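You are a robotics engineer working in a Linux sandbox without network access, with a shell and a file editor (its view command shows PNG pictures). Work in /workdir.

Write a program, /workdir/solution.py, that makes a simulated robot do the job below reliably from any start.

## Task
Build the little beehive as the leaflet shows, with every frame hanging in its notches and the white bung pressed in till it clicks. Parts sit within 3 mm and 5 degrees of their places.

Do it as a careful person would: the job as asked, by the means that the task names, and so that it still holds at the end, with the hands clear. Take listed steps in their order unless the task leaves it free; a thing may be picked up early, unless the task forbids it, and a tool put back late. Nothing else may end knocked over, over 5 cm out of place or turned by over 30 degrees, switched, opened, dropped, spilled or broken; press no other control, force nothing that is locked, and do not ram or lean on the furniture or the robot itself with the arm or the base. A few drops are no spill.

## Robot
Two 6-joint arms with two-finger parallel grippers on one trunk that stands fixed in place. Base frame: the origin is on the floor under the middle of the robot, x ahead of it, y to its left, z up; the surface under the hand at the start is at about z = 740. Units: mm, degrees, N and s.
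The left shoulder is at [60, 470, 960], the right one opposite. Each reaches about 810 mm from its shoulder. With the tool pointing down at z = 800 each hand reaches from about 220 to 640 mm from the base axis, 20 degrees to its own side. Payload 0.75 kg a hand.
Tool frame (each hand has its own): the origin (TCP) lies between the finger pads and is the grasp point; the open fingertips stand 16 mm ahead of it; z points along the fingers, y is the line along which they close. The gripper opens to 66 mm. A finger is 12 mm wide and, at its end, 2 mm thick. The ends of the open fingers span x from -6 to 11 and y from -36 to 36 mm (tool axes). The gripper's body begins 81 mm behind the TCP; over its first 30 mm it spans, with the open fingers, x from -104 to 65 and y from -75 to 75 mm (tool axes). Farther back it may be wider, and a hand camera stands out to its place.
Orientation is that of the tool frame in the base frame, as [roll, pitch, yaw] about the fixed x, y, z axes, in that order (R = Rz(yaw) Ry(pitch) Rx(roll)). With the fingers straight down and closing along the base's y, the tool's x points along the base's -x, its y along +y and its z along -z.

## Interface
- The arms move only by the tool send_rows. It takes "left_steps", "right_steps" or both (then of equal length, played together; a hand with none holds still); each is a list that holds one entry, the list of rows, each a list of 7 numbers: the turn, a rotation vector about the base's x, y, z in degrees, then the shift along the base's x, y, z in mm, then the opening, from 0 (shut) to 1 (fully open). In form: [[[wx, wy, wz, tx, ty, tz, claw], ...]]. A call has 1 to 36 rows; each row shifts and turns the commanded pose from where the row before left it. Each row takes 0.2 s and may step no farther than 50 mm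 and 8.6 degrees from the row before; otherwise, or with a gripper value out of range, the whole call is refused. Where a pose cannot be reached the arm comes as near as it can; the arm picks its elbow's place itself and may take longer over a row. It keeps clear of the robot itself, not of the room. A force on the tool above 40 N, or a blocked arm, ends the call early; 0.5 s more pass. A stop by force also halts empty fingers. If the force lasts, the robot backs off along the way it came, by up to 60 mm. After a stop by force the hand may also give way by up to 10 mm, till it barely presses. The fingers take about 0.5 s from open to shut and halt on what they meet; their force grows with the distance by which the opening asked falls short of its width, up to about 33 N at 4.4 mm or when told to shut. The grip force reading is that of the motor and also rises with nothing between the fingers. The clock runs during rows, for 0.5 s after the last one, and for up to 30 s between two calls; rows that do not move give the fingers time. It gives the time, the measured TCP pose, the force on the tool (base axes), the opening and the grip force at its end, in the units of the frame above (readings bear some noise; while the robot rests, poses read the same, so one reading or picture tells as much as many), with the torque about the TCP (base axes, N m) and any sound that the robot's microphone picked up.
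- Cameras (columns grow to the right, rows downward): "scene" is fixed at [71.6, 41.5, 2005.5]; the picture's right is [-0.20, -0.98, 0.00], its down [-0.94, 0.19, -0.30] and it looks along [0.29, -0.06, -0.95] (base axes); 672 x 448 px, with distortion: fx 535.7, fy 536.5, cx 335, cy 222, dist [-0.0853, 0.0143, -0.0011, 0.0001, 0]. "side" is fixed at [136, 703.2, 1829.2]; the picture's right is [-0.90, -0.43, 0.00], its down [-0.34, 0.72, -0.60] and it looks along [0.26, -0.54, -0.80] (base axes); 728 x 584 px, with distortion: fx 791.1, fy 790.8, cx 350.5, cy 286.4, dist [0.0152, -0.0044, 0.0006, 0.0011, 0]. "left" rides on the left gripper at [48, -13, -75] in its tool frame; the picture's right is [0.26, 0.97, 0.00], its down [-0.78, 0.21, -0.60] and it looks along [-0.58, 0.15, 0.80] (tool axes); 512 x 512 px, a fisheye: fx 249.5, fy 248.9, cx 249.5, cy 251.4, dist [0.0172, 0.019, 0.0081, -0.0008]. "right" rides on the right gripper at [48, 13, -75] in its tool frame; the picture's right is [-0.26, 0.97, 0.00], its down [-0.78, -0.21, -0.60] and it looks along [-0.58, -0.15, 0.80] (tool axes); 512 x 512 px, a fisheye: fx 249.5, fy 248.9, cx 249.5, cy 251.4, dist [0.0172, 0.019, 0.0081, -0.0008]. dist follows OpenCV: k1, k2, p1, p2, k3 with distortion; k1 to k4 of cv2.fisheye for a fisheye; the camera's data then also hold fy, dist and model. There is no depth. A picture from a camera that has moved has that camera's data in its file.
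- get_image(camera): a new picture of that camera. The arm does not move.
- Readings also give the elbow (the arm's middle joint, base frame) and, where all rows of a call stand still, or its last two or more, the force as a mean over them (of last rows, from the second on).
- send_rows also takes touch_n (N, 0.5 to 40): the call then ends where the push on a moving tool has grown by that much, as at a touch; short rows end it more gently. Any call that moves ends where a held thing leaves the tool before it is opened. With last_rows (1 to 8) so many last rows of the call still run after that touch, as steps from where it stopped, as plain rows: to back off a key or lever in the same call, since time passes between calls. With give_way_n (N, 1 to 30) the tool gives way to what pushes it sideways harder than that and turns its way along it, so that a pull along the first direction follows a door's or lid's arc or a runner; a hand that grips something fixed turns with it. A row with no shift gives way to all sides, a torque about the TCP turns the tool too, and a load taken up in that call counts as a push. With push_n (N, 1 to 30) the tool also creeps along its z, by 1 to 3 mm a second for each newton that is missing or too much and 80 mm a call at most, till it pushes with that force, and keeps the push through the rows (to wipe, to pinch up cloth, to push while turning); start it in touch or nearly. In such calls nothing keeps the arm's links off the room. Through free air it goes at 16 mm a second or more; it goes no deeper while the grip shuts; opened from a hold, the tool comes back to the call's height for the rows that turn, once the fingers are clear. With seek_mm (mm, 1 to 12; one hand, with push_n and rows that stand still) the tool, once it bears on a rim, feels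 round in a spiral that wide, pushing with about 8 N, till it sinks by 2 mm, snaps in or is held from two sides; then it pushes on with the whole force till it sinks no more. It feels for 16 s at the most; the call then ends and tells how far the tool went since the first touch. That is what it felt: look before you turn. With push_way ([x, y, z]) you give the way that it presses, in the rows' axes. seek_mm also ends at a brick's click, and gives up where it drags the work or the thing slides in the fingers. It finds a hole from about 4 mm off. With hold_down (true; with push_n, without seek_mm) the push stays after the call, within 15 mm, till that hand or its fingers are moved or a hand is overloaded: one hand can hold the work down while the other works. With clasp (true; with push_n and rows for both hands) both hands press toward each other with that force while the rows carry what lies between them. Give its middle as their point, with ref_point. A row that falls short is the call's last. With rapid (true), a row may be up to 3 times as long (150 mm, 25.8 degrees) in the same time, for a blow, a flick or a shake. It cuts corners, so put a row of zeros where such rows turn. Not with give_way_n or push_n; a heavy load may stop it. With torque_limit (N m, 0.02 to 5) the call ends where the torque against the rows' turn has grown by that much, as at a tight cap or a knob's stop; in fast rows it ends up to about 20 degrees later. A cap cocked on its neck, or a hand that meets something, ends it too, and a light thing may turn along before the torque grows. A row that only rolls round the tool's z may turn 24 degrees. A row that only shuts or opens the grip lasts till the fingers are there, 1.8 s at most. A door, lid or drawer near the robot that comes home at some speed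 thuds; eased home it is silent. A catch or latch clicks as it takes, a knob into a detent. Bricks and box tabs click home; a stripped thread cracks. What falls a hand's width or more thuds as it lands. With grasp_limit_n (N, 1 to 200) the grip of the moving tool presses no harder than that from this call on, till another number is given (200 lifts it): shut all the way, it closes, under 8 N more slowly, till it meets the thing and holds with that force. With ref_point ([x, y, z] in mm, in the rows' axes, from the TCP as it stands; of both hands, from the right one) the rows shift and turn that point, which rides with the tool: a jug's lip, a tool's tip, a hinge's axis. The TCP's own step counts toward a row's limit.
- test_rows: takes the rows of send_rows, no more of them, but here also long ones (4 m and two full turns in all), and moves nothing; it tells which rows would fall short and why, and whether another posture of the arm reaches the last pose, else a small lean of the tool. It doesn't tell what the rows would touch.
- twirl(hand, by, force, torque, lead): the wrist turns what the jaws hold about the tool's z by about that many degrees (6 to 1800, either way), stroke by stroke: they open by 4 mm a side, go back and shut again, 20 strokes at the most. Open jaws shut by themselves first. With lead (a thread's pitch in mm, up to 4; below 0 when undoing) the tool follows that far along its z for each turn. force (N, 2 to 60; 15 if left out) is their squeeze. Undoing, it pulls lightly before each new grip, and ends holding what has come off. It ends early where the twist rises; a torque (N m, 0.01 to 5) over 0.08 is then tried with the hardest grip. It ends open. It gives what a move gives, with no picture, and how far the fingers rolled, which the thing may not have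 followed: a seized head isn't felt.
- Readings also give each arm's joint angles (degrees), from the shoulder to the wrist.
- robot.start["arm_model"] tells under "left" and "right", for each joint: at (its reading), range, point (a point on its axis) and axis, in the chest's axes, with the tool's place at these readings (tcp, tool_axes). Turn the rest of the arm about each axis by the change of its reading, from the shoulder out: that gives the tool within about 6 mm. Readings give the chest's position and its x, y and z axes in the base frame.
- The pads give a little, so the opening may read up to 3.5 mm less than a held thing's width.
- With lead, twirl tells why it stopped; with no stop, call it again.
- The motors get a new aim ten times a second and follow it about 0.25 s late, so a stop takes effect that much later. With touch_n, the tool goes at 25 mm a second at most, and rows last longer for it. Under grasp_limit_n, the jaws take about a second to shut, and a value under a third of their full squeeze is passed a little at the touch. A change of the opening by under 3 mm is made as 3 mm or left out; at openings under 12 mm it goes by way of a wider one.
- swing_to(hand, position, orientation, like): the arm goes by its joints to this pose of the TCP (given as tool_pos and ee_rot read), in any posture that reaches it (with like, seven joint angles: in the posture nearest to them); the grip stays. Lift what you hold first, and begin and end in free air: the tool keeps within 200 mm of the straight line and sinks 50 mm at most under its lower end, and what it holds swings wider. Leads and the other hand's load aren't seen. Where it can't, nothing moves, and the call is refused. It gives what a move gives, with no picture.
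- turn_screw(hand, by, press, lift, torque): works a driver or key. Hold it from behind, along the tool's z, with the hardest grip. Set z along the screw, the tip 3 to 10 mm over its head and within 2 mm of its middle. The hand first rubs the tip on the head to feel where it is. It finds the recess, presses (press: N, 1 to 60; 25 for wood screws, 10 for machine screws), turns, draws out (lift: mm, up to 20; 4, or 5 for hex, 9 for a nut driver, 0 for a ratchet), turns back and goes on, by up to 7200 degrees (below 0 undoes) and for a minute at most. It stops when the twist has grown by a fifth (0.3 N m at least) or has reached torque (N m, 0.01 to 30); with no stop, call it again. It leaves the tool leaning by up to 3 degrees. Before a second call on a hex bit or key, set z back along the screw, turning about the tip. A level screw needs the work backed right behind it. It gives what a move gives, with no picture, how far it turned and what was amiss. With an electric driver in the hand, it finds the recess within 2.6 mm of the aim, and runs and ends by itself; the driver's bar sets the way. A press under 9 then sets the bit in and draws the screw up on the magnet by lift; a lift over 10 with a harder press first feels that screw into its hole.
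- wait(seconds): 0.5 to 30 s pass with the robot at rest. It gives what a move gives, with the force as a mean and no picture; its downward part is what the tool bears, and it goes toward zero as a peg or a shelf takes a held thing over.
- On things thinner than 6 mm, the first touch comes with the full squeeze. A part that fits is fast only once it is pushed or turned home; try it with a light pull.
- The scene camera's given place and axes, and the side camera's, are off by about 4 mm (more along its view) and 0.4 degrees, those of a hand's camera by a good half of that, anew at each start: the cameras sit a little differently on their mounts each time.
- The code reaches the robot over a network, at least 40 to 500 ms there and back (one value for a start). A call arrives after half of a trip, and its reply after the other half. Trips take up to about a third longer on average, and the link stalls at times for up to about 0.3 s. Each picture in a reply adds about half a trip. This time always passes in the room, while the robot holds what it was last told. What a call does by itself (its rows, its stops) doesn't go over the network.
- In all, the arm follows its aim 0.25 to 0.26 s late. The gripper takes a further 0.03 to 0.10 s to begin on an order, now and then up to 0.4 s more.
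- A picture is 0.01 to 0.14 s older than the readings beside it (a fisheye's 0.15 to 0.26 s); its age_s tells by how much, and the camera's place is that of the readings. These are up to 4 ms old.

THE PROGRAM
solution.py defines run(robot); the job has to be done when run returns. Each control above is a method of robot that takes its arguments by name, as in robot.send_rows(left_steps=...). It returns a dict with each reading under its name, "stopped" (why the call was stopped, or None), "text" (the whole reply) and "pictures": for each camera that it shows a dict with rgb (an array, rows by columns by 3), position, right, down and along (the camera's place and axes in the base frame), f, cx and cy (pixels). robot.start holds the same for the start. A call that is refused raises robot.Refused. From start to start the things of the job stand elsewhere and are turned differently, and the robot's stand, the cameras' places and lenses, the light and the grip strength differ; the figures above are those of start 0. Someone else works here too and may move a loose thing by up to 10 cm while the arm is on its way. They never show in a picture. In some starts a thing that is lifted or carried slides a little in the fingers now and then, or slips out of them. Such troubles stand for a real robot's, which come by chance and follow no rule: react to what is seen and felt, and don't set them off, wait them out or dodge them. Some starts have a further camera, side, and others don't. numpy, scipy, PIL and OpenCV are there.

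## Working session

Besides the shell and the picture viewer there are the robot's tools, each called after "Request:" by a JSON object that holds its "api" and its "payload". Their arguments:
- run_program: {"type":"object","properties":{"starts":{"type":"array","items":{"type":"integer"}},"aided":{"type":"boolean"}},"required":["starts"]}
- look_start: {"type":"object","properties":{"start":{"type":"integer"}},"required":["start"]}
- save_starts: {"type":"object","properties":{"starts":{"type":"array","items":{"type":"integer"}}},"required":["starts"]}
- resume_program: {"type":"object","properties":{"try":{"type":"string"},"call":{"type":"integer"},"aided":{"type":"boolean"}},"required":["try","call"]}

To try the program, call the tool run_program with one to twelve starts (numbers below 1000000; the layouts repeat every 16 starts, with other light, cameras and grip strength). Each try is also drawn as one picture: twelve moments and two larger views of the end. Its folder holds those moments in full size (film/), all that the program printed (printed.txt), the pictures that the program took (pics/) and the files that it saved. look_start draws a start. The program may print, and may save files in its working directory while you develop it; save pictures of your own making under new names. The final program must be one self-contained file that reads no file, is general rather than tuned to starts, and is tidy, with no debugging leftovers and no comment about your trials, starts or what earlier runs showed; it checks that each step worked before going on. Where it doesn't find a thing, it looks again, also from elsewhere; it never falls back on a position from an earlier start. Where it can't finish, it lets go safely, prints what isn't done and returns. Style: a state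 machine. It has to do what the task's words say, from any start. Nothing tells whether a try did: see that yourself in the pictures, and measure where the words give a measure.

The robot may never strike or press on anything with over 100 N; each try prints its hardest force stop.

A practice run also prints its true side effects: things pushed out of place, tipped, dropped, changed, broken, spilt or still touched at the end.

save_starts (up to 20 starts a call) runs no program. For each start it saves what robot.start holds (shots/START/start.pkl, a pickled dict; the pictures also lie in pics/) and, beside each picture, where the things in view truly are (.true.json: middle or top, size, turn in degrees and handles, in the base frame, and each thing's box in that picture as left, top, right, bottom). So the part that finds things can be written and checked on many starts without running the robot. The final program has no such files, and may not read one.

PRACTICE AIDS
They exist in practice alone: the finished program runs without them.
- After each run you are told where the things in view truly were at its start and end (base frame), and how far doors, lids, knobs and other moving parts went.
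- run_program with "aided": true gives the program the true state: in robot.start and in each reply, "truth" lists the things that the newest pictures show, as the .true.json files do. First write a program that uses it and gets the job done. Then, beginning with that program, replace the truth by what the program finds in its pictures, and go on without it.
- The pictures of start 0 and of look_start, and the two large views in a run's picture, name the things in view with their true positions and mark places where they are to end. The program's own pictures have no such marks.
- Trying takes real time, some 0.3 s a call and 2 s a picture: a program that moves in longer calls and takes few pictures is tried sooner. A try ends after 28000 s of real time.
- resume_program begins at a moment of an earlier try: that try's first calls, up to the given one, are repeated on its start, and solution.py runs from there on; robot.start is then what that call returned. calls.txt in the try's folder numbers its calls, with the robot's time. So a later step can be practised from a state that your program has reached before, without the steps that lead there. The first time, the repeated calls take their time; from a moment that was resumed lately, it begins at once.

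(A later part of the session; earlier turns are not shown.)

Request:
{"api": "run_program", "payload": {"starts": [96,97,98,99,100,102,103,105,109,110,117,120], "aided": true}}

```text
start 96: the program ran to its end; ended at 1598 s after 895 calls; force stops 0; side effects: none; picture: runs/020_start96/film.png
truly, at the start (base frame, mm): hive floor middle [544.0, -142.0, 809.0], turned -170.0 degrees; notched side wall middle [572.0, 195.0, 798.0], turned -84.0 degrees; notched side wall middle [624.0, 200.0, 798.0], turned -84.0 degrees; end wall middle [527.0, 123.0, 798.0], turned -84.0 degrees; entrance wall middle [510.0, 258.0, 798.0], turned -84.0 degrees; wax frame middle [383.0, 355.0, 808.0], turned -84.0 degrees; wax frame middle [387.0, 311.0, 808.0], turned -84.0 degrees; wax frame middle [391.0, 267.0, 808.0], turned -84.0 degrees; wax frame middle [396.0, 224.0, 808.0], turned -84.0 degrees; queen excluder middle [400.0, 180.0, 802.0], turned -84.0 degrees; candy feeder middle [353.0, -162.0, 782.0], turned -1.0 degrees; entrance gate middle [317.0, 52.0, 770.0], turned -80.0 degrees; crown board middle [364.0, -383.0, 751.0], turned -86.0 degrees; hive roof middle [581.0, -421.0, 768.0], turned 85.0 degrees; feed hole bung middle [479.0, 6.0, 750.0], turned -103.0 degrees; frame cradle middle [391.0, 267.0, 791.0], turned -84.0 degrees
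truly, at the end (base frame, mm): hive floor middle [427.0, -86.0, 809.0], turned 31.0 degrees; notched side wall middle [414.0, -22.0, 802.0], turned 31.0 degrees; notched side wall middle [477.0, -128.0, 802.0], turned 31.0 degrees; entrance wall middle [350.0, -132.0, 802.0], turned -59.0 degrees; wax frame middle [380.0, -115.0, 809.0], turned -149.0 degrees; wax frame middle [408.0, -98.0, 809.0], turned -149.0 degrees; wax frame middle [437.0, -81.0, 809.0], turned -149.0 degrees; wax frame middle [467.0, -63.0, 809.0], turned -149.0 degrees; queen excluder middle [488.0, -50.0, 803.0], turned -149.0 degrees; candy feeder middle [509.0, -36.0, 794.0], turned 31.0 degrees; entrance gate middle [338.0, -139.0, 778.0], turned -59.0 degrees; crown board middle [444.0, -75.0, 863.0], turned 31.0 degrees; hive roof middle [446.0, -75.0, 876.0], turned 31.0 degrees
The hive is built.

start 97: the program ran to its end; ended at 2254 s after 1463 calls; force stops 1, the hardest at 40 N; side effects: none; picture: runs/020_start97/film.png
truly, at the start (base frame, mm): hive floor middle [559.0, -46.0, 809.0], turned -83.0 degrees; notched side wall middle [590.0, 296.0, 798.0], turned -103.0 degrees; notched side wall middle [641.0, 285.0, 798.0], turned -103.0 degrees; end wall middle [524.0, 242.0, 798.0], turned -103.0 degrees; entrance wall middle [551.0, 375.0, 798.0], turned -103.0 degrees; wax frame middle [395.0, 413.0, 808.0], turned -92.0 degrees; wax frame middle [393.0, 369.0, 808.0], turned -92.0 degrees; wax frame middle [391.0, 325.0, 808.0], turned -92.0 degrees; wax frame middle [390.0, 281.0, 808.0], turned -92.0 degrees; queen excluder middle [388.0, 237.0, 802.0], turned -92.0 degrees; candy feeder middle [327.0, -138.0, 782.0], turned -38.0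 degrees; entrance gate middle [389.0, 110.0, 770.0], turned -90.0 degrees; crown board middle [446.0, -361.0, 751.0], turned -87.0 degrees; hive roof middle [664.0, -368.0, 768.0], turned 89.0 degrees; feed hole bung middle [358.0, -38.0, 750.0], turned 113.0 degrees; small parts block middle [399.0, 82.0, 753.0], turned -90.0 degrees
truly, at the end (base frame, mm): hive floor middle [517.0, -7.0, 809.0], turned -112.0 degrees; notched side wall middle [566.0, -50.0, 802.0], turned -112.0 degrees; notched side wall middle [451.0, -3.0, 802.0], turned -112.0 degrees; end wall middle [469.0, -125.0, 802.0], turned -22.0 degrees; entrance wall middle [550.0, 77.0, 802.0], turned 158.0 degrees; wax frame middle [536.0, 46.0, 809.0], turned -112.0 degrees; queen excluder middle [490.0, -70.0, 803.0], turned -112.0 degrees; candy feeder middle [480.0, -97.0, 794.0], turned 68.0 degrees; entrance gate middle [556.0, 89.0, 778.0], turned 158.0 degrees; crown board middle [509.0, -26.0, 863.0], turned -112.0 degrees; hive roof middle [510.0, -26.0, 876.0], turned 68.0 degrees; feed hole bung middle [480.0, -96.0, 862.0], turned 135.0 degrees; frame cradle middle [391.0, 325.0, 791.0], turned -92.0 degrees
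Setback: the roof does not go in
Setback: the roof does not go in
Setback: the right arm stopped: stopped in row 4 (right hand): the force on the tool passed its limit at 40 N (the readings are from after the stop); the commanded pose is now the measured one
Setback: the roof does not go in
Setback: the roof does not go in
Setback: the roof does not go in
Setback: the roof does not go in
Setback: the roof does not go in
Setback: the right arm stopped: stopped in row 12 (right hand): the arm was blocked; the commanded pose is now the measured one
The hive is built.

start 98: the program ran to its end; ended at 1689 s after 985 calls; force stops 0; side effects: none; picture: runs/020_start98/film.png
truly, at the start (base frame, mm): hive floor middle [566.0, -108.0, 809.0], turned -90.0 degrees; notched side wall middle [549.0, 217.0, 798.0], turned -92.0 degrees; notched side wall middle [601.0, 215.0, 798.0], turned -92.0 degrees; end wall middle [495.0, 150.0, 798.0], turned -92.0 degrees; entrance wall middle [495.0, 286.0, 798.0], turned -92.0 degrees; wax frame middle [356.0, 319.0, 808.0], turned -86.0 degrees; wax frame middle [359.0, 275.0, 808.0], turned -86.0 degrees; wax frame middle [362.0, 231.0, 808.0], turned -86.0 degrees; wax frame middle [365.0, 187.0, 808.0], turned -86.0 degrees; queen excluder middle [368.0, 143.0, 802.0], turned -86.0 degrees; candy feeder middle [427.0, 5.0, 782.0], turned -14.0 degrees; entrance gate middle [315.0, -48.0, 770.0], turned -78.0 degrees; crown board middle [450.0, -450.0, 751.0], turned -67.0 degrees; hive roof middle [685.0, -490.0, 768.0], turned -92.0 degrees; feed hole bung middle [410.0, -192.0, 750.0], turned 35.0 degrees; frame cradle middle [362.0, 231.0, 791.0], turned -86.0 degrees
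truly, at the end (base frame, mm): hive floor middle [510.0, -31.0, 809.0], turned 20.0 degrees; notched side wall middle [508.0, 34.0, 802.0], turned 20.0 degrees; notched side wall middle [549.0, -83.0, 802.0], turned 20.0 degrees; end wall middle [630.0, 12.0, 802.0], turned -70.0 degrees; entrance wall middle [424.0, -61.0, 802.0], turned -70.0 degrees; wax frame middle [456.0, -52.0, 809.0], turned -161.0 degrees; wax frame middle [487.0, -38.0, 809.0], turned -161.0 degrees; wax frame middle [520.0, -29.0, 809.0], turned -161.0 degrees; wax frame middle [550.0, -15.0, 809.0], turned -161.0 degrees; queen excluder middle [574.0, -9.0, 803.0], turned -161.0 degrees; crown board middle [529.0, -25.0, 863.0], turned 20.0 degrees; hive roof middle [528.0, -24.0, 876.0], turned -160.0 degrees
The hive is built.

start 99: the program ran to its end; ended at 1534 s after 798 calls; force stops 0; side effects: none; picture: runs/020_start99/film.png
truly, at the start (base frame, mm): hive floor middle [489.0, -54.0, 809.0], turned -85.0 degrees; notched side wall middle [531.0, 281.0, 798.0], turned -90.0 degrees; notched side wall middle [583.0, 281.0, 798.0], turned -90.0 degrees; end wall middle [479.0, 213.0, 798.0], turned -90.0 degrees; entrance wall middle [475.0, 349.0, 798.0], turned -90.0 degrees; wax frame middle [331.0, 352.0, 808.0], turned -78.0 degrees; wax frame middle [341.0, 309.0, 808.0], turned -78.0 degrees; wax frame middle [350.0, 267.0, 808.0], turned -78.0 degrees; wax frame middle [360.0, 224.0, 808.0], turned -78.0 degrees; queen excluder middle [369.0, 181.0, 802.0], turned -78.0 degrees; candy feeder middle [325.0, -167.0, 782.0], turned 128.0 degrees; entrance gate middle [281.0, 57.0, 770.0], turned -68.0 degrees; crown board middle [312.0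, -415.0, 751.0], turned -80.0 degrees; hive roof middle [512.0, -428.0, 768.0], turned 90.0 degrees; feed hole bung middle [298.0, -258.0, 750.0], turned -82.0 degrees; small parts block middle [301.0, 35.0, 753.0], turned -68.0 degrees
truly, at the end (base frame, mm): hive floor middle [445.0, 1.0, 809.0], turned -115.0 degrees; notched side wall middle [493.0, -43.0, 802.0], turned -115.0 degrees; notched side wall middle [381.0, 11.0, 802.0], turned -115.0 degrees; end wall middle [391.0, -113.0, 802.0], turned -25.0 degrees; entrance wall middle [485.0, 84.0, 802.0], turned 155.0 degrees; wax frame middle [469.0, 56.0, 809.0], turned -116.0 degrees; wax frame middle [457.0, 23.0, 809.0], turned -115.0 degrees; wax frame middle [442.0, -7.0, 809.0], turned -115.0 degrees; wax frame middle [427.0, -37.0, 809.0], turned -115.0 degrees; queen excluder middle [416.0, -59.0, 803.0], turned -116.0 degrees; candy feeder middle [402.0, -86.0, 794.0], turned 65.0 degrees; entrance gate middle [491.0, 96.0, 778.0], turned 155.0 degrees; crown board middle [438.0, -16.0, 863.0], turned -115.0 degrees; hive roof middle [438.0, -17.0, 876.0], turned 65.0 degrees; feed hole bung middle [406.0, -85.0, 862.0], turned 69.0 degrees
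The hive is built.

start 100: the program ran to its end; ended at 1469 s after 757 calls; force stops 0; side effects: none; picture: runs/020_start100/film.png
truly, at the start (base frame, mm): hive floor middle [453.0, -60.0, 809.0], turned -96.0 degrees; notched side wall middle [544.0, 282.0, 798.0], turned -90.0 degrees; notched side wall middle [596.0, 282.0, 798.0], turned -90.0 degrees; end wall middle [492.0, 214.0, 798.0], turned -90.0 degrees; entrance wall middle [488.0, 350.0, 798.0], turned -90.0 degrees; wax frame middle [357.0, 411.0, 808.0], turned -81.0 degrees; wax frame middle [364.0, 368.0, 808.0], turned -81.0 degrees; wax frame middle [370.0, 324.0, 808.0], turned -81.0 degrees; wax frame middle [377.0, 281.0, 808.0], turned -81.0 degrees; queen excluder middle [384.0, 237.0, 802.0], turned -81.0 degrees; candy feeder middle [615.0, -144.0, 782.0], turned -19.0 degrees; entrance gate middle [291.0, 70.0, 770.0], turned -103.0 degrees; crown board middle [333.0, -414.0, 751.0], turned -99.0 degrees; hive roof middle [549.0, -406.0, 768.0], turned -95.0 degrees; feed hole bung middle [626.0, 51.0, 750.0], turned 5.0 degrees; small parts block middle [295.0, 41.0, 753.0], turned -103.0 degrees
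truly, at the end (base frame, mm): hive floor middle [407.0, 19.0, 809.0], turned -106.0 degrees; notched side wall middle [460.0, -17.0, 802.0], turned -106.0 degrees; notched side wall middle [341.0, 17.0, 802.0], turned -106.0 degrees; end wall middle [371.0, -103.0, 802.0], turned -16.0 degrees; entrance wall middle [432.0, 107.0, 802.0], turned 164.0 degrees; wax frame middle [424.0, 74.0, 809.0], turned -105.0 degrees; wax frame middle [413.0, 42.0, 809.0], turned -105.0 degrees; wax frame middle [402.0, 10.0, 809.0], turned -106.0 degrees; wax frame middle [395.0, -24.0, 809.0], turned -106.0 degrees; candy feeder middle [379.0, -74.0, 794.0], turned -106.0 degrees; entrance gate middle [436.0, 120.0, 778.0], turned 164.0 degrees; crown board middle [402.0, 0.0, 863.0], turned -106.0 degrees; hive roof middle [401.0, -1.0, 876.0], turned -106.0 degrees; feed hole bung middle [380.0, -73.0, 862.0], turned 34.0 degrees; frame cradle middle [370.0, 324.0, 791.0], turned -81.0 degrees
The hive is built.

start 102: the program ran to its end; ended at 1576 s after 896 calls; force stops 0; side effects: none; picture: runs/020_start102/film.png
truly, at the start (base frame, mm): hive floor middle [529.0, -8.0, 809.0], turned -120.0 degrees; notched side wall middle [604.0, 336.0, 798.0], turned -87.0 degrees; notched side wall middle [656.0, 338.0, 798.0], turned -87.0 degrees; end wall middle [556.0, 265.0, 798.0], turned -87.0 degrees; entrance wall middle [544.0, 400.0, 798.0], turned -87.0 degrees; wax frame middle [407.0, 383.0, 808.0], turned -99.0 degrees; wax frame middle [400.0, 340.0, 808.0], turned -99.0 degrees; wax frame middle [393.0, 296.0, 808.0], turned -99.0 degrees; wax frame middle [387.0, 253.0, 808.0], turned -99.0 degrees; queen excluder middle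 [380.0, 209.0, 802.0], turned -99.0 degrees; candy feeder middle [333.0, -95.0, 782.0], turned 165.0 degrees; entrance gate middle [325.0, 121.0, 770.0], turned -87.0 degrees; crown board middle [374.0, -360.0, 751.0], turned -99.0 degrees; hive roof middle [586.0, -350.0, 768.0], turned -81.0 degrees; feed hole bung middle [325.0, 4.0, 750.0], turned 79.0 degrees; frame cradle middle [393.0, 296.0, 791.0], turned -99.0 degrees
truly, at the end (base frame, mm): hive floor middle [479.0, 65.0, 809.0], turned -117.0 degrees; notched side wall middle [526.0, 19.0, 802.0], turned -117.0 degrees; notched side wall middle [414.0, 74.0, 802.0], turned -117.0 degrees; end wall middle [422.0, -49.0, 802.0], turned -27.0 degrees; entrance wall middle [520.0, 146.0, 802.0], turned 153.0 degrees; wax frame middle [505.0, 115.0, 809.0], turned -116.0 degrees; wax frame middle [490.0, 86.0, 809.0], turned -116.0 degrees; wax frame middle [476.0, 54.0, 809.0], turned -116.0 degrees; wax frame middle [459.0, 24.0, 809.0], turned -116.0 degrees; queen excluder middle [447.0, 3.0, 803.0], turned -116.0 degrees; candy feeder middle [437.0, -21.0, 794.0], turned -117.0 degrees; entrance gate middle [525.0, 158.0, 778.0], turned 153.0 degrees; crown board middle [471.0, 47.0, 863.0], turned -117.0 degrees; hive roof middle [470.0, 45.0, 876.0], turned -117.0 degrees; feed hole bung middle [437.0, -21.0, 862.0], turned 156.0 degrees; frame cradle middle [393.0, 296.0, 791.0], turned -99.0 degrees
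The hive is built.

start 103: the program ran to its end; ended at 1750 s after 1004 calls; force stops 0; side effects: none; picture: runs/020_start103/film.png
truly, at the start (base frame, mm): hive floor middle [595.0, -111.0, 809.0], turned -165.0 degrees; notched side wall middle [643.0, 214.0, 798.0], turned -89.0 degrees; notched side wall middle [695.0, 215.0, 798.0], turned -89.0 degrees; end wall middle [592.0, 145.0, 798.0], turned -89.0 degrees; entrance wall middle [586.0, 281.0, 798.0], turned -89.0 degrees; wax frame middle [414.0, 383.0, 808.0], turned -75.0 degrees; wax frame middle [425.0, 341.0, 808.0], turned -75.0 degrees; wax frame middle [437.0, 298.0, 808.0], turned -75.0 degrees; wax frame middle [448.0, 256.0, 808.0], turned -75.0 degrees; queen excluder middle [460.0, 213.0, 802.0], turned -75.0 degrees; candy feeder middle [390.0, -108.0, 782.0], turned -5.0 degrees; entrance gate middle [460.0, 116.0, 770.0], turned -80.0 degrees; crown board middle [433.0, -351.0, 751.0], turned -88.0 degrees; hive roof middle [650.0, -475.0, 768.0], turned 99.0 degrees; feed hole bung middle [584.0, 36.0, 750.0], turned 173.0 degrees; folded green t-shirt middle [528.0, 985.0, 771.0], turned -89.0 degrees
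truly, at the end (base frame, mm): hive floor middle [447.0, -60.0, 809.0], turned 1.0 degrees; notched side wall middle [466.0, 3.0, 802.0], turned 1.0 degrees; notched side wall middle [468.0, -122.0, 802.0], turned 1.0 degrees; end wall middle [574.0, -56.0, 802.0], turned 91.0 degrees; entrance wall middle [356.0, -62.0, 802.0], turned -89.0 degrees; wax frame middle [388.0, -60.0, 809.0], turned -179.0 degrees; wax frame middle [423.0, -63.0, 809.0], turned -179.0 degrees; wax frame middle [458.0, -61.0, 809.0], turned -179.0 degrees; candy feeder middle [545.0, -59.0, 794.0], turned 2.0 degrees; entrance gate middle [342.0, -63.0, 778.0], turned -89.0 degrees; crown board middle [468.0, -60.0, 863.0], turned 1.0 degrees; hive roof middle [468.0, -61.0, 876.0], turned 1.0 degrees; feed hole bung middle [544.0, -58.0, 862.0], turned -143.0 degrees; frame cradle middle [437.0, 298.0, 791.0], turned -75.0 degrees
Setback: the entrance wall has moved
The hive is built.

start 105: the program ran to its end; ended at 1459 s after 847 calls; force stops 0; side effects: none; picture: runs/020_start105/film.png
truly, at the start (base frame, mm): hive floor middle [537.0, -11.0, 809.0], turned -123.0 degrees; notched side wall middle [575.0, 317.0, 798.0], turned -77.0 degrees; notched side wall middle [625.0, 329.0, 798.0], turned -77.0 degrees; end wall middle [539.0, 239.0, 798.0], turned -77.0 degrees; entrance wall middle [505.0, 371.0, 798.0], turned -77.0 degrees; wax frame middle [353.0, 382.0, 808.0], turned -89.0 degrees; wax frame middle [354.0, 338.0, 808.0], turned -89.0 degrees; wax frame middle [354.0, 294.0, 808.0], turned -89.0 degrees; wax frame middle [354.0, 250.0, 808.0], turned -89.0 degrees; queen excluder middle [355.0, 206.0, 802.0], turned -89.0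 degrees; candy feeder middle [354.0, -105.0, 782.0], turned -14.0 degrees; entrance gate middle [330.0, 99.0, 770.0], turned -91.0 degrees; crown board middle [398.0, -336.0, 751.0], turned -96.0 degrees; hive roof middle [605.0, -332.0, 768.0], turned -86.0 degrees; feed hole bung middle [293.0, -152.0, 750.0], turned -5.0 degrees; frame cradle middle [354.0, 294.0, 791.0], turned -89.0 degrees
truly, at the end (base frame, mm): hive floor middle [472.0, 36.0, 809.0], turned -100.0 degrees; notched side wall middle [531.0, 5.0, 802.0], turned -100.0 degrees; notched side wall middle [409.0, 27.0, 802.0], turned -100.0 degrees; end wall middle [452.0, -89.0, 802.0], turned -10.0 degrees; entrance wall middle [488.0, 125.0, 802.0], turned 170.0 degrees; wax frame middle [483.0, 93.0, 809.0], turned -100.0 degrees; wax frame middle [477.0, 60.0, 809.0], turned -100.0 degrees; wax frame middle [472.0, 26.0, 809.0], turned -100.0 degrees; wax frame middle [466.0, -8.0, 809.0], turned -100.0 degrees; queen excluder middle [460.0, -32.0, 803.0], turned -100.0 degrees; candy feeder middle [457.0, -60.0, 794.0], turned 80.0 degrees; entrance gate middle [491.0, 138.0, 778.0], turned 170.0 degrees; crown board middle [470.0, 16.0, 863.0], turned -99.0 degrees; hive roof middle [471.0, 16.0, 876.0], turned -100.0 degrees; feed hole bung middle [457.0, -59.0, 862.0], turned 114.0 degrees; frame cradle middle [354.0, 294.0, 791.0], turned -90.0 degrees
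The hive is built.

start 109: the program ran to its end; ended at 1465 s after 867 calls; force stops 1, the hardest at 40 N; side effects: none; picture: runs/020_start109/film.png
truly, at the start (base frame, mm): hive floor middle [477.0, -13.0, 809.0], turned -87.0 degrees; notched side wall middle [559.0, 341.0, 798.0], turned -98.0 degrees; notched side wall middle [611.0, 334.0, 798.0], turned -98.0 degrees; end wall middle [498.0, 282.0, 798.0], turned -98.0 degrees; entrance wall middle [514.0, 417.0, 798.0], turned -98.0 degrees; wax frame middle [358.0, 418.0, 808.0], turned -84.0 degrees; wax frame middle [363.0, 374.0, 808.0], turned -84.0 degrees; wax frame middle [367.0, 331.0, 808.0], turned -84.0 degrees; wax frame middle [372.0, 287.0, 808.0], turned -84.0 degrees; queen excluder middle [377.0, 243.0, 802.0], turned -84.0 degrees; candy feeder middle [325.0, -109.0, 782.0], turned 168.0 degrees; entrance gate middle [314.0, 82.0, 770.0], turned -91.0 degrees; crown board middle [428.0, -415.0, 751.0], turned -103.0 degrees; hive roof middle [624.0, -385.0, 768.0], turned 90.0 degrees; feed hole bung middle [600.0, -65.0, 750.0], turned 21.0 degrees; frame cradle middle [367.0, 331.0, 791.0], turned -84.0 degrees
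truly, at the end (base frame, mm): hive floor middle [471.0, 57.0, 809.0], turned -110.0 degrees; notched side wall middle [523.0, 17.0, 802.0], turned -110.0 degrees; notched side wall middle [406.0, 60.0, 802.0], turned -110.0 degrees; end wall middle [428.0, -62.0, 802.0], turned -20.0 degrees; wax frame middle [492.0, 111.0, 809.0], turned -110.0 degrees; wax frame middle [479.0, 80.0, 809.0], turned -110.0 degrees; wax frame middle [468.0, 48.0, 809.0], turned -110.0 degrees; wax frame middle [457.0, 16.0, 809.0], turned -110.0 degrees; queen excluder middle [448.0, -7.0, 803.0], turned -109.0 degrees; candy feeder middle [440.0, -33.0, 794.0], turned 70.0 degrees; entrance gate middle [506.0, 156.0, 778.0], turned 160.0 degrees; crown board middle [465.0, 38.0, 863.0], turned -110.0 degrees; hive roof middle [465.0, 38.0, 876.0], turned -110.0 degrees; frame cradle middle [367.0, 331.0, 791.0], turned -84.0 degrees
Setback: the left arm stopped: stopped in row 6 (left hand): the force on the tool passed its limit at 40 N (the readings are from after the stop); the commanded pose is now the measured one
The hive is built.

start 110: the program ran to its end; ended at 1807 s after 857 calls; force stops 0; side effects: none; picture: runs/020_start110/film.png
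truly, at the start (base frame, mm): hive floor middle [567.0, -21.0, 809.0], turned 88.0 degrees; notched side wall middle [585.0, 338.0, 798.0], turned -87.0 degrees; notched side wall middle [637.0, 340.0, 798.0], turned -87.0 degrees; end wall middle [536.0, 267.0, 798.0], turned -87.0 degrees; entrance wall middle [525.0, 403.0, 798.0], turned -87.0 degrees; wax frame middle [408.0, 393.0, 808.0], turned -101.0 degrees; wax frame middle [399.0, 349.0, 808.0], turned -101.0 degrees; wax frame middle [391.0, 306.0, 808.0], turned -101.0 degrees; wax frame middle [383.0, 263.0, 808.0], turned -101.0 degrees; queen excluder middle [375.0, 220.0, 802.0], turned -101.0 degrees; candy feeder middle [314.0, -96.0, 782.0], turned -174.0 degrees; entrance gate middle [403.0, 105.0, 770.0], turned -120.0 degrees; crown board middle [357.0, -321.0, 751.0], turned -89.0 degrees; hive roof middle [573.0, -337.0, 768.0], turned -101.0 degrees; feed hole bung middle [435.0, -148.0, 750.0], turned 139.0 degrees; small parts block middle [398.0, 76.0, 753.0], turned -120.0 degrees
truly, at the end (base frame, mm): hive floor middle [494.0, 51.0, 809.0], turned -109.0 degrees; notched side wall middle [546.0, 11.0, 802.0], turned -109.0 degrees; notched side wall middle [429.0, 51.0, 802.0], turned -109.0 degrees; end wall middle [453.0, -69.0, 802.0], turned -19.0 degrees; entrance wall middle [524.0, 137.0, 802.0], turned 161.0 degrees; wax frame middle [514.0, 105.0, 809.0], turned -109.0 degrees; wax frame middle [502.0, 72.0, 809.0], turned -109.0 degrees; wax frame middle [492.0, 40.0, 809.0], turned -109.0 degrees; wax frame middle [480.0, 8.0, 809.0], turned -109.0 degrees; queen excluder middle [472.0, -15.0, 803.0], turned -109.0 degrees; candy feeder middle [465.0, -42.0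, 794.0], turned -109.0 degrees; crown board middle [489.0, 32.0, 863.0], turned -109.0 degrees; hive roof middle [489.0, 32.0, 876.0], turned -109.0 degrees; frame cradle middle [391.0, 306.0, 791.0], turned -101.0 degrees
The hive is built.

start 117: the program ran to its end; ended at 2574 s after 1591 calls; force stops 0; side effects: none; picture: runs/020_start117/film.png
truly, at the start (base frame, mm): hive floor middle [540.0, -48.0, 809.0], turned 2.0 degrees; notched side wall middle [552.0, 251.0, 798.0], turned -90.0 degrees; notched side wall middle [604.0, 251.0, 798.0], turned -90.0 degrees; end wall middle [499.0, 184.0, 798.0], turned -90.0 degrees; entrance wall middle [496.0, 320.0, 798.0], turned -90.0 degrees; wax frame middle [390.0, 329.0, 808.0], turned -96.0 degrees; wax frame middle [386.0, 285.0, 808.0], turned -96.0 degrees; wax frame middle [382.0, 241.0, 808.0], turned -96.0 degrees; wax frame middle [378.0, 198.0, 808.0], turned -96.0 degrees; queen excluder middle [373.0, 154.0, 802.0], turned -96.0 degrees; candy feeder middle [401.0, -232.0, 782.0], turned 138.0 degrees; entrance gate middle [328.0, 42.0, 770.0], turned -86.0 degrees; crown board middle [415.0, -439.0, 751.0], turned -76.0 degrees; hive roof middle [738.0, -470.0, 768.0], turned 27.0 degrees; feed hole bung middle [299.0, -182.0, 750.0], turned 26.0 degrees; small parts block middle [341.0, 15.0, 753.0], turned -86.0 degrees
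truly, at the end (base frame, mm): hive floor middle [450.0, -98.0, 809.0], turned -112.0 degrees; notched side wall middle [499.0, -141.0, 802.0], turned -112.0 degrees; notched side wall middle [385.0, -95.0, 802.0], turned -112.0 degrees; end wall middle [402.0, -216.0, 802.0], turned -22.0 degrees; entrance wall middle [484.0, -14.0, 802.0], turned 158.0 degrees; wax frame middle [470.0, -46.0, 809.0], turned -112.0 degrees; wax frame middle [458.0, -78.0, 809.0], turned -112.0 degrees; wax frame middle [446.0, -109.0, 809.0], turned -112.0 degrees; wax frame middle [433.0, -141.0, 809.0], turned -112.0 degrees; queen excluder middle [423.0, -163.0, 803.0], turned -112.0 degrees; candy feeder middle [412.0, -189.0, 794.0], turned -112.0 degrees; entrance gate middle [488.0, -2.0, 778.0], turned 158.0 degrees; crown board middle [442.0, -117.0, 863.0], turned -112.0 degrees; hive roof middle [729.0, -469.0, 768.0], turned 25.0 degrees; feed hole bung middle [414.0, -188.0, 862.0], turned -15.0 degrees
Setback: the roof does not go in
Setback: the roof does not go in
Setback: the roof does not go in
Setback: the roof does not go in
Setback: the roof does not go in
Setback: the roof does not go in
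Setback: the left hand finds no place to look from
Setback: the roof does not go in
Setback: the roof does not go in
Setback: the roof does not go in
Setback: the roof does not go in
Setback: the left hand finds no place to look from
Not fitted: roof

start 120: the program ran to its end; ended at 1439 s after 833 calls; force stops 0; side effects: none; picture: runs/020_start120/film.png
truly, at the start (base frame, mm): hive floor middle [538.0, -3.0, 809.0], turned -90.0 degrees; notched side wall middle [570.0, 350.0, 798.0], turned -82.0 degrees; notched side wall middle [621.0, 357.0, 798.0], turned -82.0 degrees; end wall middle [527.0, 275.0, 798.0], turned -82.0 degrees; entrance wall middle [505.0, 410.0, 798.0], turned -82.0 degrees; wax frame middle [388.0, 371.0, 808.0], turned -96.0 degrees; wax frame middle [384.0, 327.0, 808.0], turned -96.0 degrees; wax frame middle [379.0, 284.0, 808.0], turned -96.0 degrees; wax frame middle [374.0, 240.0, 808.0], turned -96.0 degrees; queen excluder middle [369.0, 196.0, 802.0], turned -96.0 degrees; candy feeder middle [374.0, -111.0, 782.0], turned 173.0 degrees; entrance gate middle [386.0, 56.0, 770.0], turned -105.0 degrees; crown board middle [363.0, -338.0, 751.0], turned 88.0 degrees; hive roof middle [574.0, -363.0, 768.0], turned -72.0 degrees; feed hole bung middle [658.0, 114.0, 750.0], turned -129.0 degrees; small parts block middle [389.0, 27.0, 753.0], turned -105.0 degrees
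truly, at the end (base frame, mm): hive floor middle [501.0, -19.0, 809.0], turned -101.0 degrees; notched side wall middle [559.0, -50.0, 802.0], turned -101.0 degrees; notched side wall middle [437.0, -27.0, 802.0], turned -101.0 degrees; end wall middle [477.0, -144.0, 802.0], turned -11.0 degrees; entrance wall middle [519.0, 70.0, 802.0], turned 169.0 degrees; wax frame middle [512.0, 38.0, 809.0], turned -101.0 degrees; wax frame middle [506.0, 5.0, 809.0], turned -101.0 degrees; wax frame middle [500.0, -29.0, 809.0], turned -101.0 degrees; wax frame middle [493.0, -62.0, 809.0], turned -101.0 degrees; queen excluder middle [488.0, -86.0, 803.0], turned -101.0 degrees; candy feeder middle [483.0, -114.0, 794.0], turned -101.0 degrees; entrance gate middle [521.0, 83.0, 778.0], turned 169.0 degrees; crown board middle [498.0, -39.0, 863.0], turned -101.0 degrees; hive roof middle [499.0, -38.0, 876.0], turned 79.0 degrees; feed hole bung middle [483.0, -114.0, 862.0], turned -143.0 degrees
The hive is built.
```

```bash
cd /workdir/dev; ./lg '020*'
```

```text
020_start100: 17:SLIDE_H 37:SLIDE_H 61:sidL50x10 116:sidL20x7 159:endL40x8 220:entL10x8 262:gatL20x6 313:feeR20x5 366:excL30x4 410:fraL20x5 460:fraL20x4 502:fraL20x5 550:fraL10x5 588:croR20x4 629:bunL40x5 707:rooR20x5 755:FINISH END 757 t1469 cpu147
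020_start102: 17:SLIDE_H 42:sidL40x10 116:SLIDE_H 136:sidL30x11 219:endL30x9 283:entL20x8 335:gatL20x8 397:feeR20x9 470:excL20x5 531:fraL20x4 580:fraL20x6 621:fraL10x6 664:fraL10x5 719:croR30x7 772:bunR20x4 841:rooR30x5 894:FINISH END 896 t1576 cpu153
020_start103: 28:SET_ASI 28:feeR10x2 60:SLIDE_H 89:sidL40x8 142:sidL40/x9 210:SLIDE_H 239:endL40x9 300:SLIDE_H 329:SLIDE_H 355:entL30 <357 entrance wall has moved> 364:entL30x9 423:gatL30x10 495:feeR30x8 562:excL50x4 603:fraL40x5 653:fraL40x4 695:fraL30x4 741:fraL30x4 789:croR20x4 834:bunL50x5 916:DRAW_NE 944:rooR20x7 1002:FINISH END 1004 t1750 cpu216
020_start105: 17:SLIDE_H 43:sidL30x13 121:sidL20/x9 183:endL10x10 247:SLIDE_H 273:entL20x9 335:gatL20x7 382:feeR20x8 446:excL30x6 499:fraL30x5 545:fraL20x4 586:fraL20x4 631:fraL10x5 680:croR30x4 720:bunR10x3 777:DRAW_NE 797:rooR30x5 845:FINISH END 847 t1459 cpu168
020_start109: 20:SLIDE_H 42:sidL40x7 93:SLIDE_H 115:sidL20x9 174:endL40x7 222:entL10x8 274:gatL20x6 <320 left arm  6 (left hand): force on tool passed its li>x7 362:feeR20x10 433:excL20x5 480:fraL20x4 527:fraL20x4 572:fraL10x5 625:fraL10x5 672:croR30x5 722:bunR40x4 789:DRAW_NE 812:rooR40x6 865:FINISH END 867 t1465 cpu152
020_start110: 21BADFIND:floor 27:SLIDE_H 50:sidL20x7 108:SET_ASI 108:bunR10x2 137:SLIDE_H 162:SLIDE_H 187:sidL20x9 248:endL40x9 309:entL20x7 356:gatL20x8 412:feeR20x5 461:excL30x4 505:fraL20x4 547:fraL20x4 584:fraL20x4 628:fraL20x5 677:croR30x4 719:bunR20x4 791:rooR40x10 855:FINISH END 857 t1807 cpu167
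020_start117: 20:sidL50x8 68:SLIDE_H 100:sidL40x11 174:SLIDE_H 195:endL40x9 260:SLIDE_H 285:entL20x7 337:gatL30x7 387:feeR10x5 437:excL40x6 498:fraL30x6 553:fraL30x4 596:fraL20x5 647:fraL20x4 693:croR20x4 732:bunR10x5 805:rooR50x16 <908 roof does not go in>x11 <971 roof does not go in> 976:PUT_BACx6 1004:rooR50x8 <1065 roof does not go in>x7 <1109 roof does not go in> 1114:PUT_BACx5 1137:rooR50x9 <1204 roof does not go in>x12 <1273 roof does not go in> 1278:PUT_BACx3 <1294 left hand finds no place to look from> 1300:rooR50x9 <1362 roof does not go in>x11 <1422 roof does not go in> 1427:PUT_BACx2 1444:rooR50x9 <1509 roof does not go in>x11 <1567 roof does not go in> 1572:PUT_BACx3 <1587 left hand finds no place to look from> 1590:FINISH END 1591 t2574 cpu337
020_start120: 19:SLIDE_H 43:sidL40x7 94:SLIDE_H 115:sidL20x9 173:endL40x9 236:entL20x8 289:gatL20x6 335:feeR30x7 393:excL30x4 432:fraL20x4 474:fraL20x5 524:fraL20x4 563:fraL10x4 604:SLIDE_H 630:croR20x6 679:bunL50x7 772:rooR30x7 831:FINISH END 833 t1439 cpu157
020_start96: 17:SLIDE_H 42:SLIDE_H 62:SET_ASI 62:bunL20x2 96:SLIDE_H 119:sidL40x10 191:sidL60x9 255:SET_ASI 255:feeR10x2 286:SLIDE_H 309:endL40x10 371:entL40x8 433:gatR20x6 479:feeR30x5 519:excL30x4 563:fraL30x4 609:fraL30x4 650:fraL30x4 694:fraL30x4 742:croR10x4 780:bunL40x4 850:rooR10x4 893:FINISH END 895 t1598 cpu192
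020_start97: 17:SLIDE_H 42:SLIDE_H 70:sidL40x10 136:sidL20/x10 200:endL20x7 254:SLIDE_H 279BADFIND:feeder 279:entL30x7 329:gatL40x7 378:feeR20x7 439:excL40x5 486:fraL30x4 530:fraL30x4 575:fraL20x4 617:fraL20x4 658:croR30x4 705:bunR20x7 785:DRAW_NE 811:rooR40x14 <884 roof does not go in>x13 <940 roof does not go in> 945:PUT_BACx2 965:rooR40x4 <1008 right arm  4 (right hand): force on tool passed its >x10 <1060 roof does not go in> 1065:PUT_BACx3 1087:rooR40x15 <1164 roof does not go in>x13 <1219 roof does not go in> 1224:PUT_BACx2 1244:rooR30x16 <1324 roof does not go in>x15 <1383 roof does not go in> 1388:PUT_BAC <1390 right arm  12 (right hand): arm was blocked; command>x3 1417:rooR30x4 1461:FINISH END 1463 t2254 cpu283
020_start98: 18:SET_ASI 18:feeR20x2 55:SLIDE_H 78:sidL50x7 131:sidL40x19 239:SLIDE_H 266:SLIDE_H 290:endR50/x9 359:entL50x7 411:gatL30x7 464:feeR20x5 515:SLIDE_H 536:SLIDE_H 556:excL40x5 606:fraL40x4 647:fraL40x4 689:fraL30x4 729:fraL30x6 787:croR30x4 833:bunR50x4 910:DRAW_NE 937:rooR30x4 983:FINISH END 985 t1689 cpu224
020_start99: 17:sidL60x8 77:SLIDE_H 103:SLIDE_H 121:sidL20x9 172:endL40x7 230BADFIND:block 230:entL20x7 284:gatL20x6 335:feeR10x6 386:excL30x6 441:fraL20x4 483:fraL20x5 535:fraL20x5 584:fraL20x8 638:croR20x4 681:bunR10x4 739:rooR20x7 796:FINISH END 798 t1534 cpu166
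```

```bash
cd /workdir/dev && ./lg 020_start117 800 910; ./lg 020_start97 808 886; ./lg 020_start97 1440 1463
```

```text
801 == check bung
804 CHECK bung [-.1 .8 .3 -.4 -.9 .0] T-B [-.1 -.4 -.3] tilt 0
804 == choose bung
805 plan 1 [461.1 -15.0 -110.9]
805 == take roof right grip [-9.8 .0 56.4] tilt 50 lean 0 slide .0 cost .6
822 == carry roof
829 == insert roof
832 z50 [-.7 .9 -1.2 .4 .7 .4] hand [-.8 -.0 -.5] Fz -6.0 T-B [2.9 4.3 .3] tilt 1
837 z36 [.6 -.1 .1 -.0 -.2 .3] hand [-.8 -.1 -.5] Fz -3.8 T-B [3.4 4.5 -.1] tilt 2
845 z50 [.5 -.3 -.2 -.1 .4 -.1] hand [-1.2 -.5 -.1] Fz -4.0 T-B [1.6 3.9 -1.8] tilt 1
848 z36 [-.2 1.0 1.3 .1 .3 .7] hand [.1 -.8 .2] Fz -.9 T-B [.9 5.1 -.3] tilt 1
852 z36 [1.4 .4 .8 .5 -.2 .4] hand [-.3 -.4 -.2] Fz -1.0 T-B [1.9 5.2 -.8] tilt 1
855 z36 [-.6 .4 -1.0 .7 .4 .2] hand [-.3 -.2 -.2] Fz -2.6 T-B [2.4 4.9 -.0] tilt 1
862 z50 [-.3 .4 -2.4 .2 .5 .5] hand [-.1 .1 .4] Fz -5.0 T-B [1.9 3.4 .4] tilt 1
867 z36 [.7 .0 -.4 .2 -.0 .3] hand [-.2 .1 .4] Fz -4.8 T-B [2.3 4.1 -.6] tilt 1
873 z5 [3.1 3.8 -.5 .6 -1.2 .4] hand [-.4 .1 -.6] Fz -4.3 T-B [3.4 4.1 -.5] tilt 2
879 z5 [2.5 3.1 -.6 .6 -1.2 .2] hand [-.7 .1 -1.8] Fz -6.1 T-B [3.7 3.8 -.4] tilt 1
885 z5 [2.5 3.0 -.3 .2 -1.0 .1] hand [-.8 -.1 -2.7] Fz -5.1 T-B [3.8 3.9 -.7] tilt 1
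891 z5 [2.4 3.0 -.2 .4 -.9 .1] hand [-.8 .0 -3.2] Fz -5.2 T-B [3.8 3.8 -.8] tilt 1
895 z50 [4.8 3.5 -3.4 -.1 2.1 -.1] hand [-.3 1.3 -1.0] Fz -4.5 T-B [3.5 3.0 .4] tilt 3
899 z50 [-1.1 -.3 -1.8 -.1 .3 .2] hand [-.3 1.3 -1.0] Fz -5.1 T-B [3.7 3.0 -.2] tilt 2
902 z36 [.2 .6 -2.1 .0 .1 .3] hand [-.3 1.3 -.9] Fz -3.2 T-B [4.1 3.5 .1] tilt 2
908 z5 [2.4 1.7 .2 .7 -1.8 .2] hand [-.9 .7 -2.8] Fz -3.2 T-B [2.9 2.3 -1.2] tilt 2
908 TROUBLE the roof does not go in
908 == recover roof
810 == choose roof
811 plan 0 [498.1 23.2 -104.6]
811 == take roof right grip [-2.5 .0 57.2] tilt 40 lean 0 slide .0 cost .2
827 == carry roof
833 == insert roof
839 z50 [.4 -.0 .8 .5 .1 -.0] hand [-.2 .4 .6] Fz -6.2 T-B [4.9 5.2 -1.8] tilt 0
843 z36 [-.5 -.5 -.4 -.1 -.1 -.1] hand [-.2 .3 .5] Fz -.8 T-B [4.9 5.3 -2.6] tilt 0
846 z5 [2.6 -3.2 27.6 .4 .2 -1.5] hand [-5.4 -5.5 2.9] Fz 6.7 T-B [4.7 3.5 -9.6] tilt 5
851 z50 [-.2 1.0 -7.1 .5 -.3 .4] hand [-.4 -1.8 2.8] Fz -5.3 T-B [4.3 5.3 -2.9] tilt 1
854 z36 [1.5 1.1 -.9 .7 -.2 .4] hand [-.7 -.3 2.5] Fz -3.4 T-B [5.1 5.1 -2.1] tilt 1
857 z36 [.5 .4 .5 .4 .2 .4] hand [-.4 .3 2.6] Fz -8.0 T-B [5.9 5.9 -1.5] tilt 0
860 z5 [3.3 -1.1 27.5 .9 .0 -1.2] hand [-6.3 -5.3 4.8] Fz 7.6 T-B [5.5 4.4 -9.4] tilt 6
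865 z50 [.7 -.2 -6.7 .4 -.7 .4] hand [-1.0 -.7 4.7] Fz -4.9 T-B [4.9 5.3 -2.3] tilt 1
868 z36 [1.0 .7 -.4 .0 -.1 .4] hand [-1.1 -.8 4.8] Fz -1.5 T-B [5.7 5.4 -2.6] tilt 0
871 z36 [.2 -.1 -1.0 .4 -.1 .3] hand [-.9 -.6 4.7] Fz -4.1 T-B [5.6 5.7 -2.0] tilt 0
874 z5 [3.8 -2.5 26.6 1.0 .3 -1.5] hand [-5.3 -3.9 7.4] Fz 7.4 T-B [5.8 5.1 -7.6] tilt 4
877 z50 [-.0 .2 -6.6 .2 -.4 .1] hand [-1.1 -.8 7.1] Fz -5.5 T-B [4.3 5.9 -2.4] tilt 0
881 z36 [-.0 .6 -.3 .3 .1 .1] hand [-1.2 -.8 7.1] Fz -3.1 T-B [4.8 5.3 -2.7] tilt 0
884 z5 [3.6 -1.9 26.3 1.2 .3 -1.7] hand [-5.7 -4.1 9.8] Fz 8.9 T-B [4.8 4.4 -7.3] tilt 5
884 TROUBLE the roof does not go in
884 == recover roof
1444 z50 [.9 .6 .4 .2 -.1 -.2] hand [1.4 -1.2 .1] Fz -4.9 T-B [1.1 1.1 -1.4] tilt 0
1448 z36 [-.4 .8 -.2 .4 .4 .2] hand [1.4 -1.2 .3] Fz -3.0 T-B [.9 1.6 -.8] tilt 0
1452 z5 [.1 .4 -.0 .3 -.2 -.1] hand [1.1 -1.1 .0] Fz -4.9 T-B [.2 .9 -1.0] tilt 0
1455 z0 [.3 .1 1.6 -.1 .0 .0] hand [1.0 -1.0 .5] Fz -.8 T-B [.6 .7 -.6] tilt 0
1455 == release roof
1458 == check roof
1461 CHECK roof [.0 .2 .1 .9 .1 -.1] T-B [.3 .4 -.1] tilt 0
1461 == choose roof
1461 == finish roof
1463 END cpu 282.74
```

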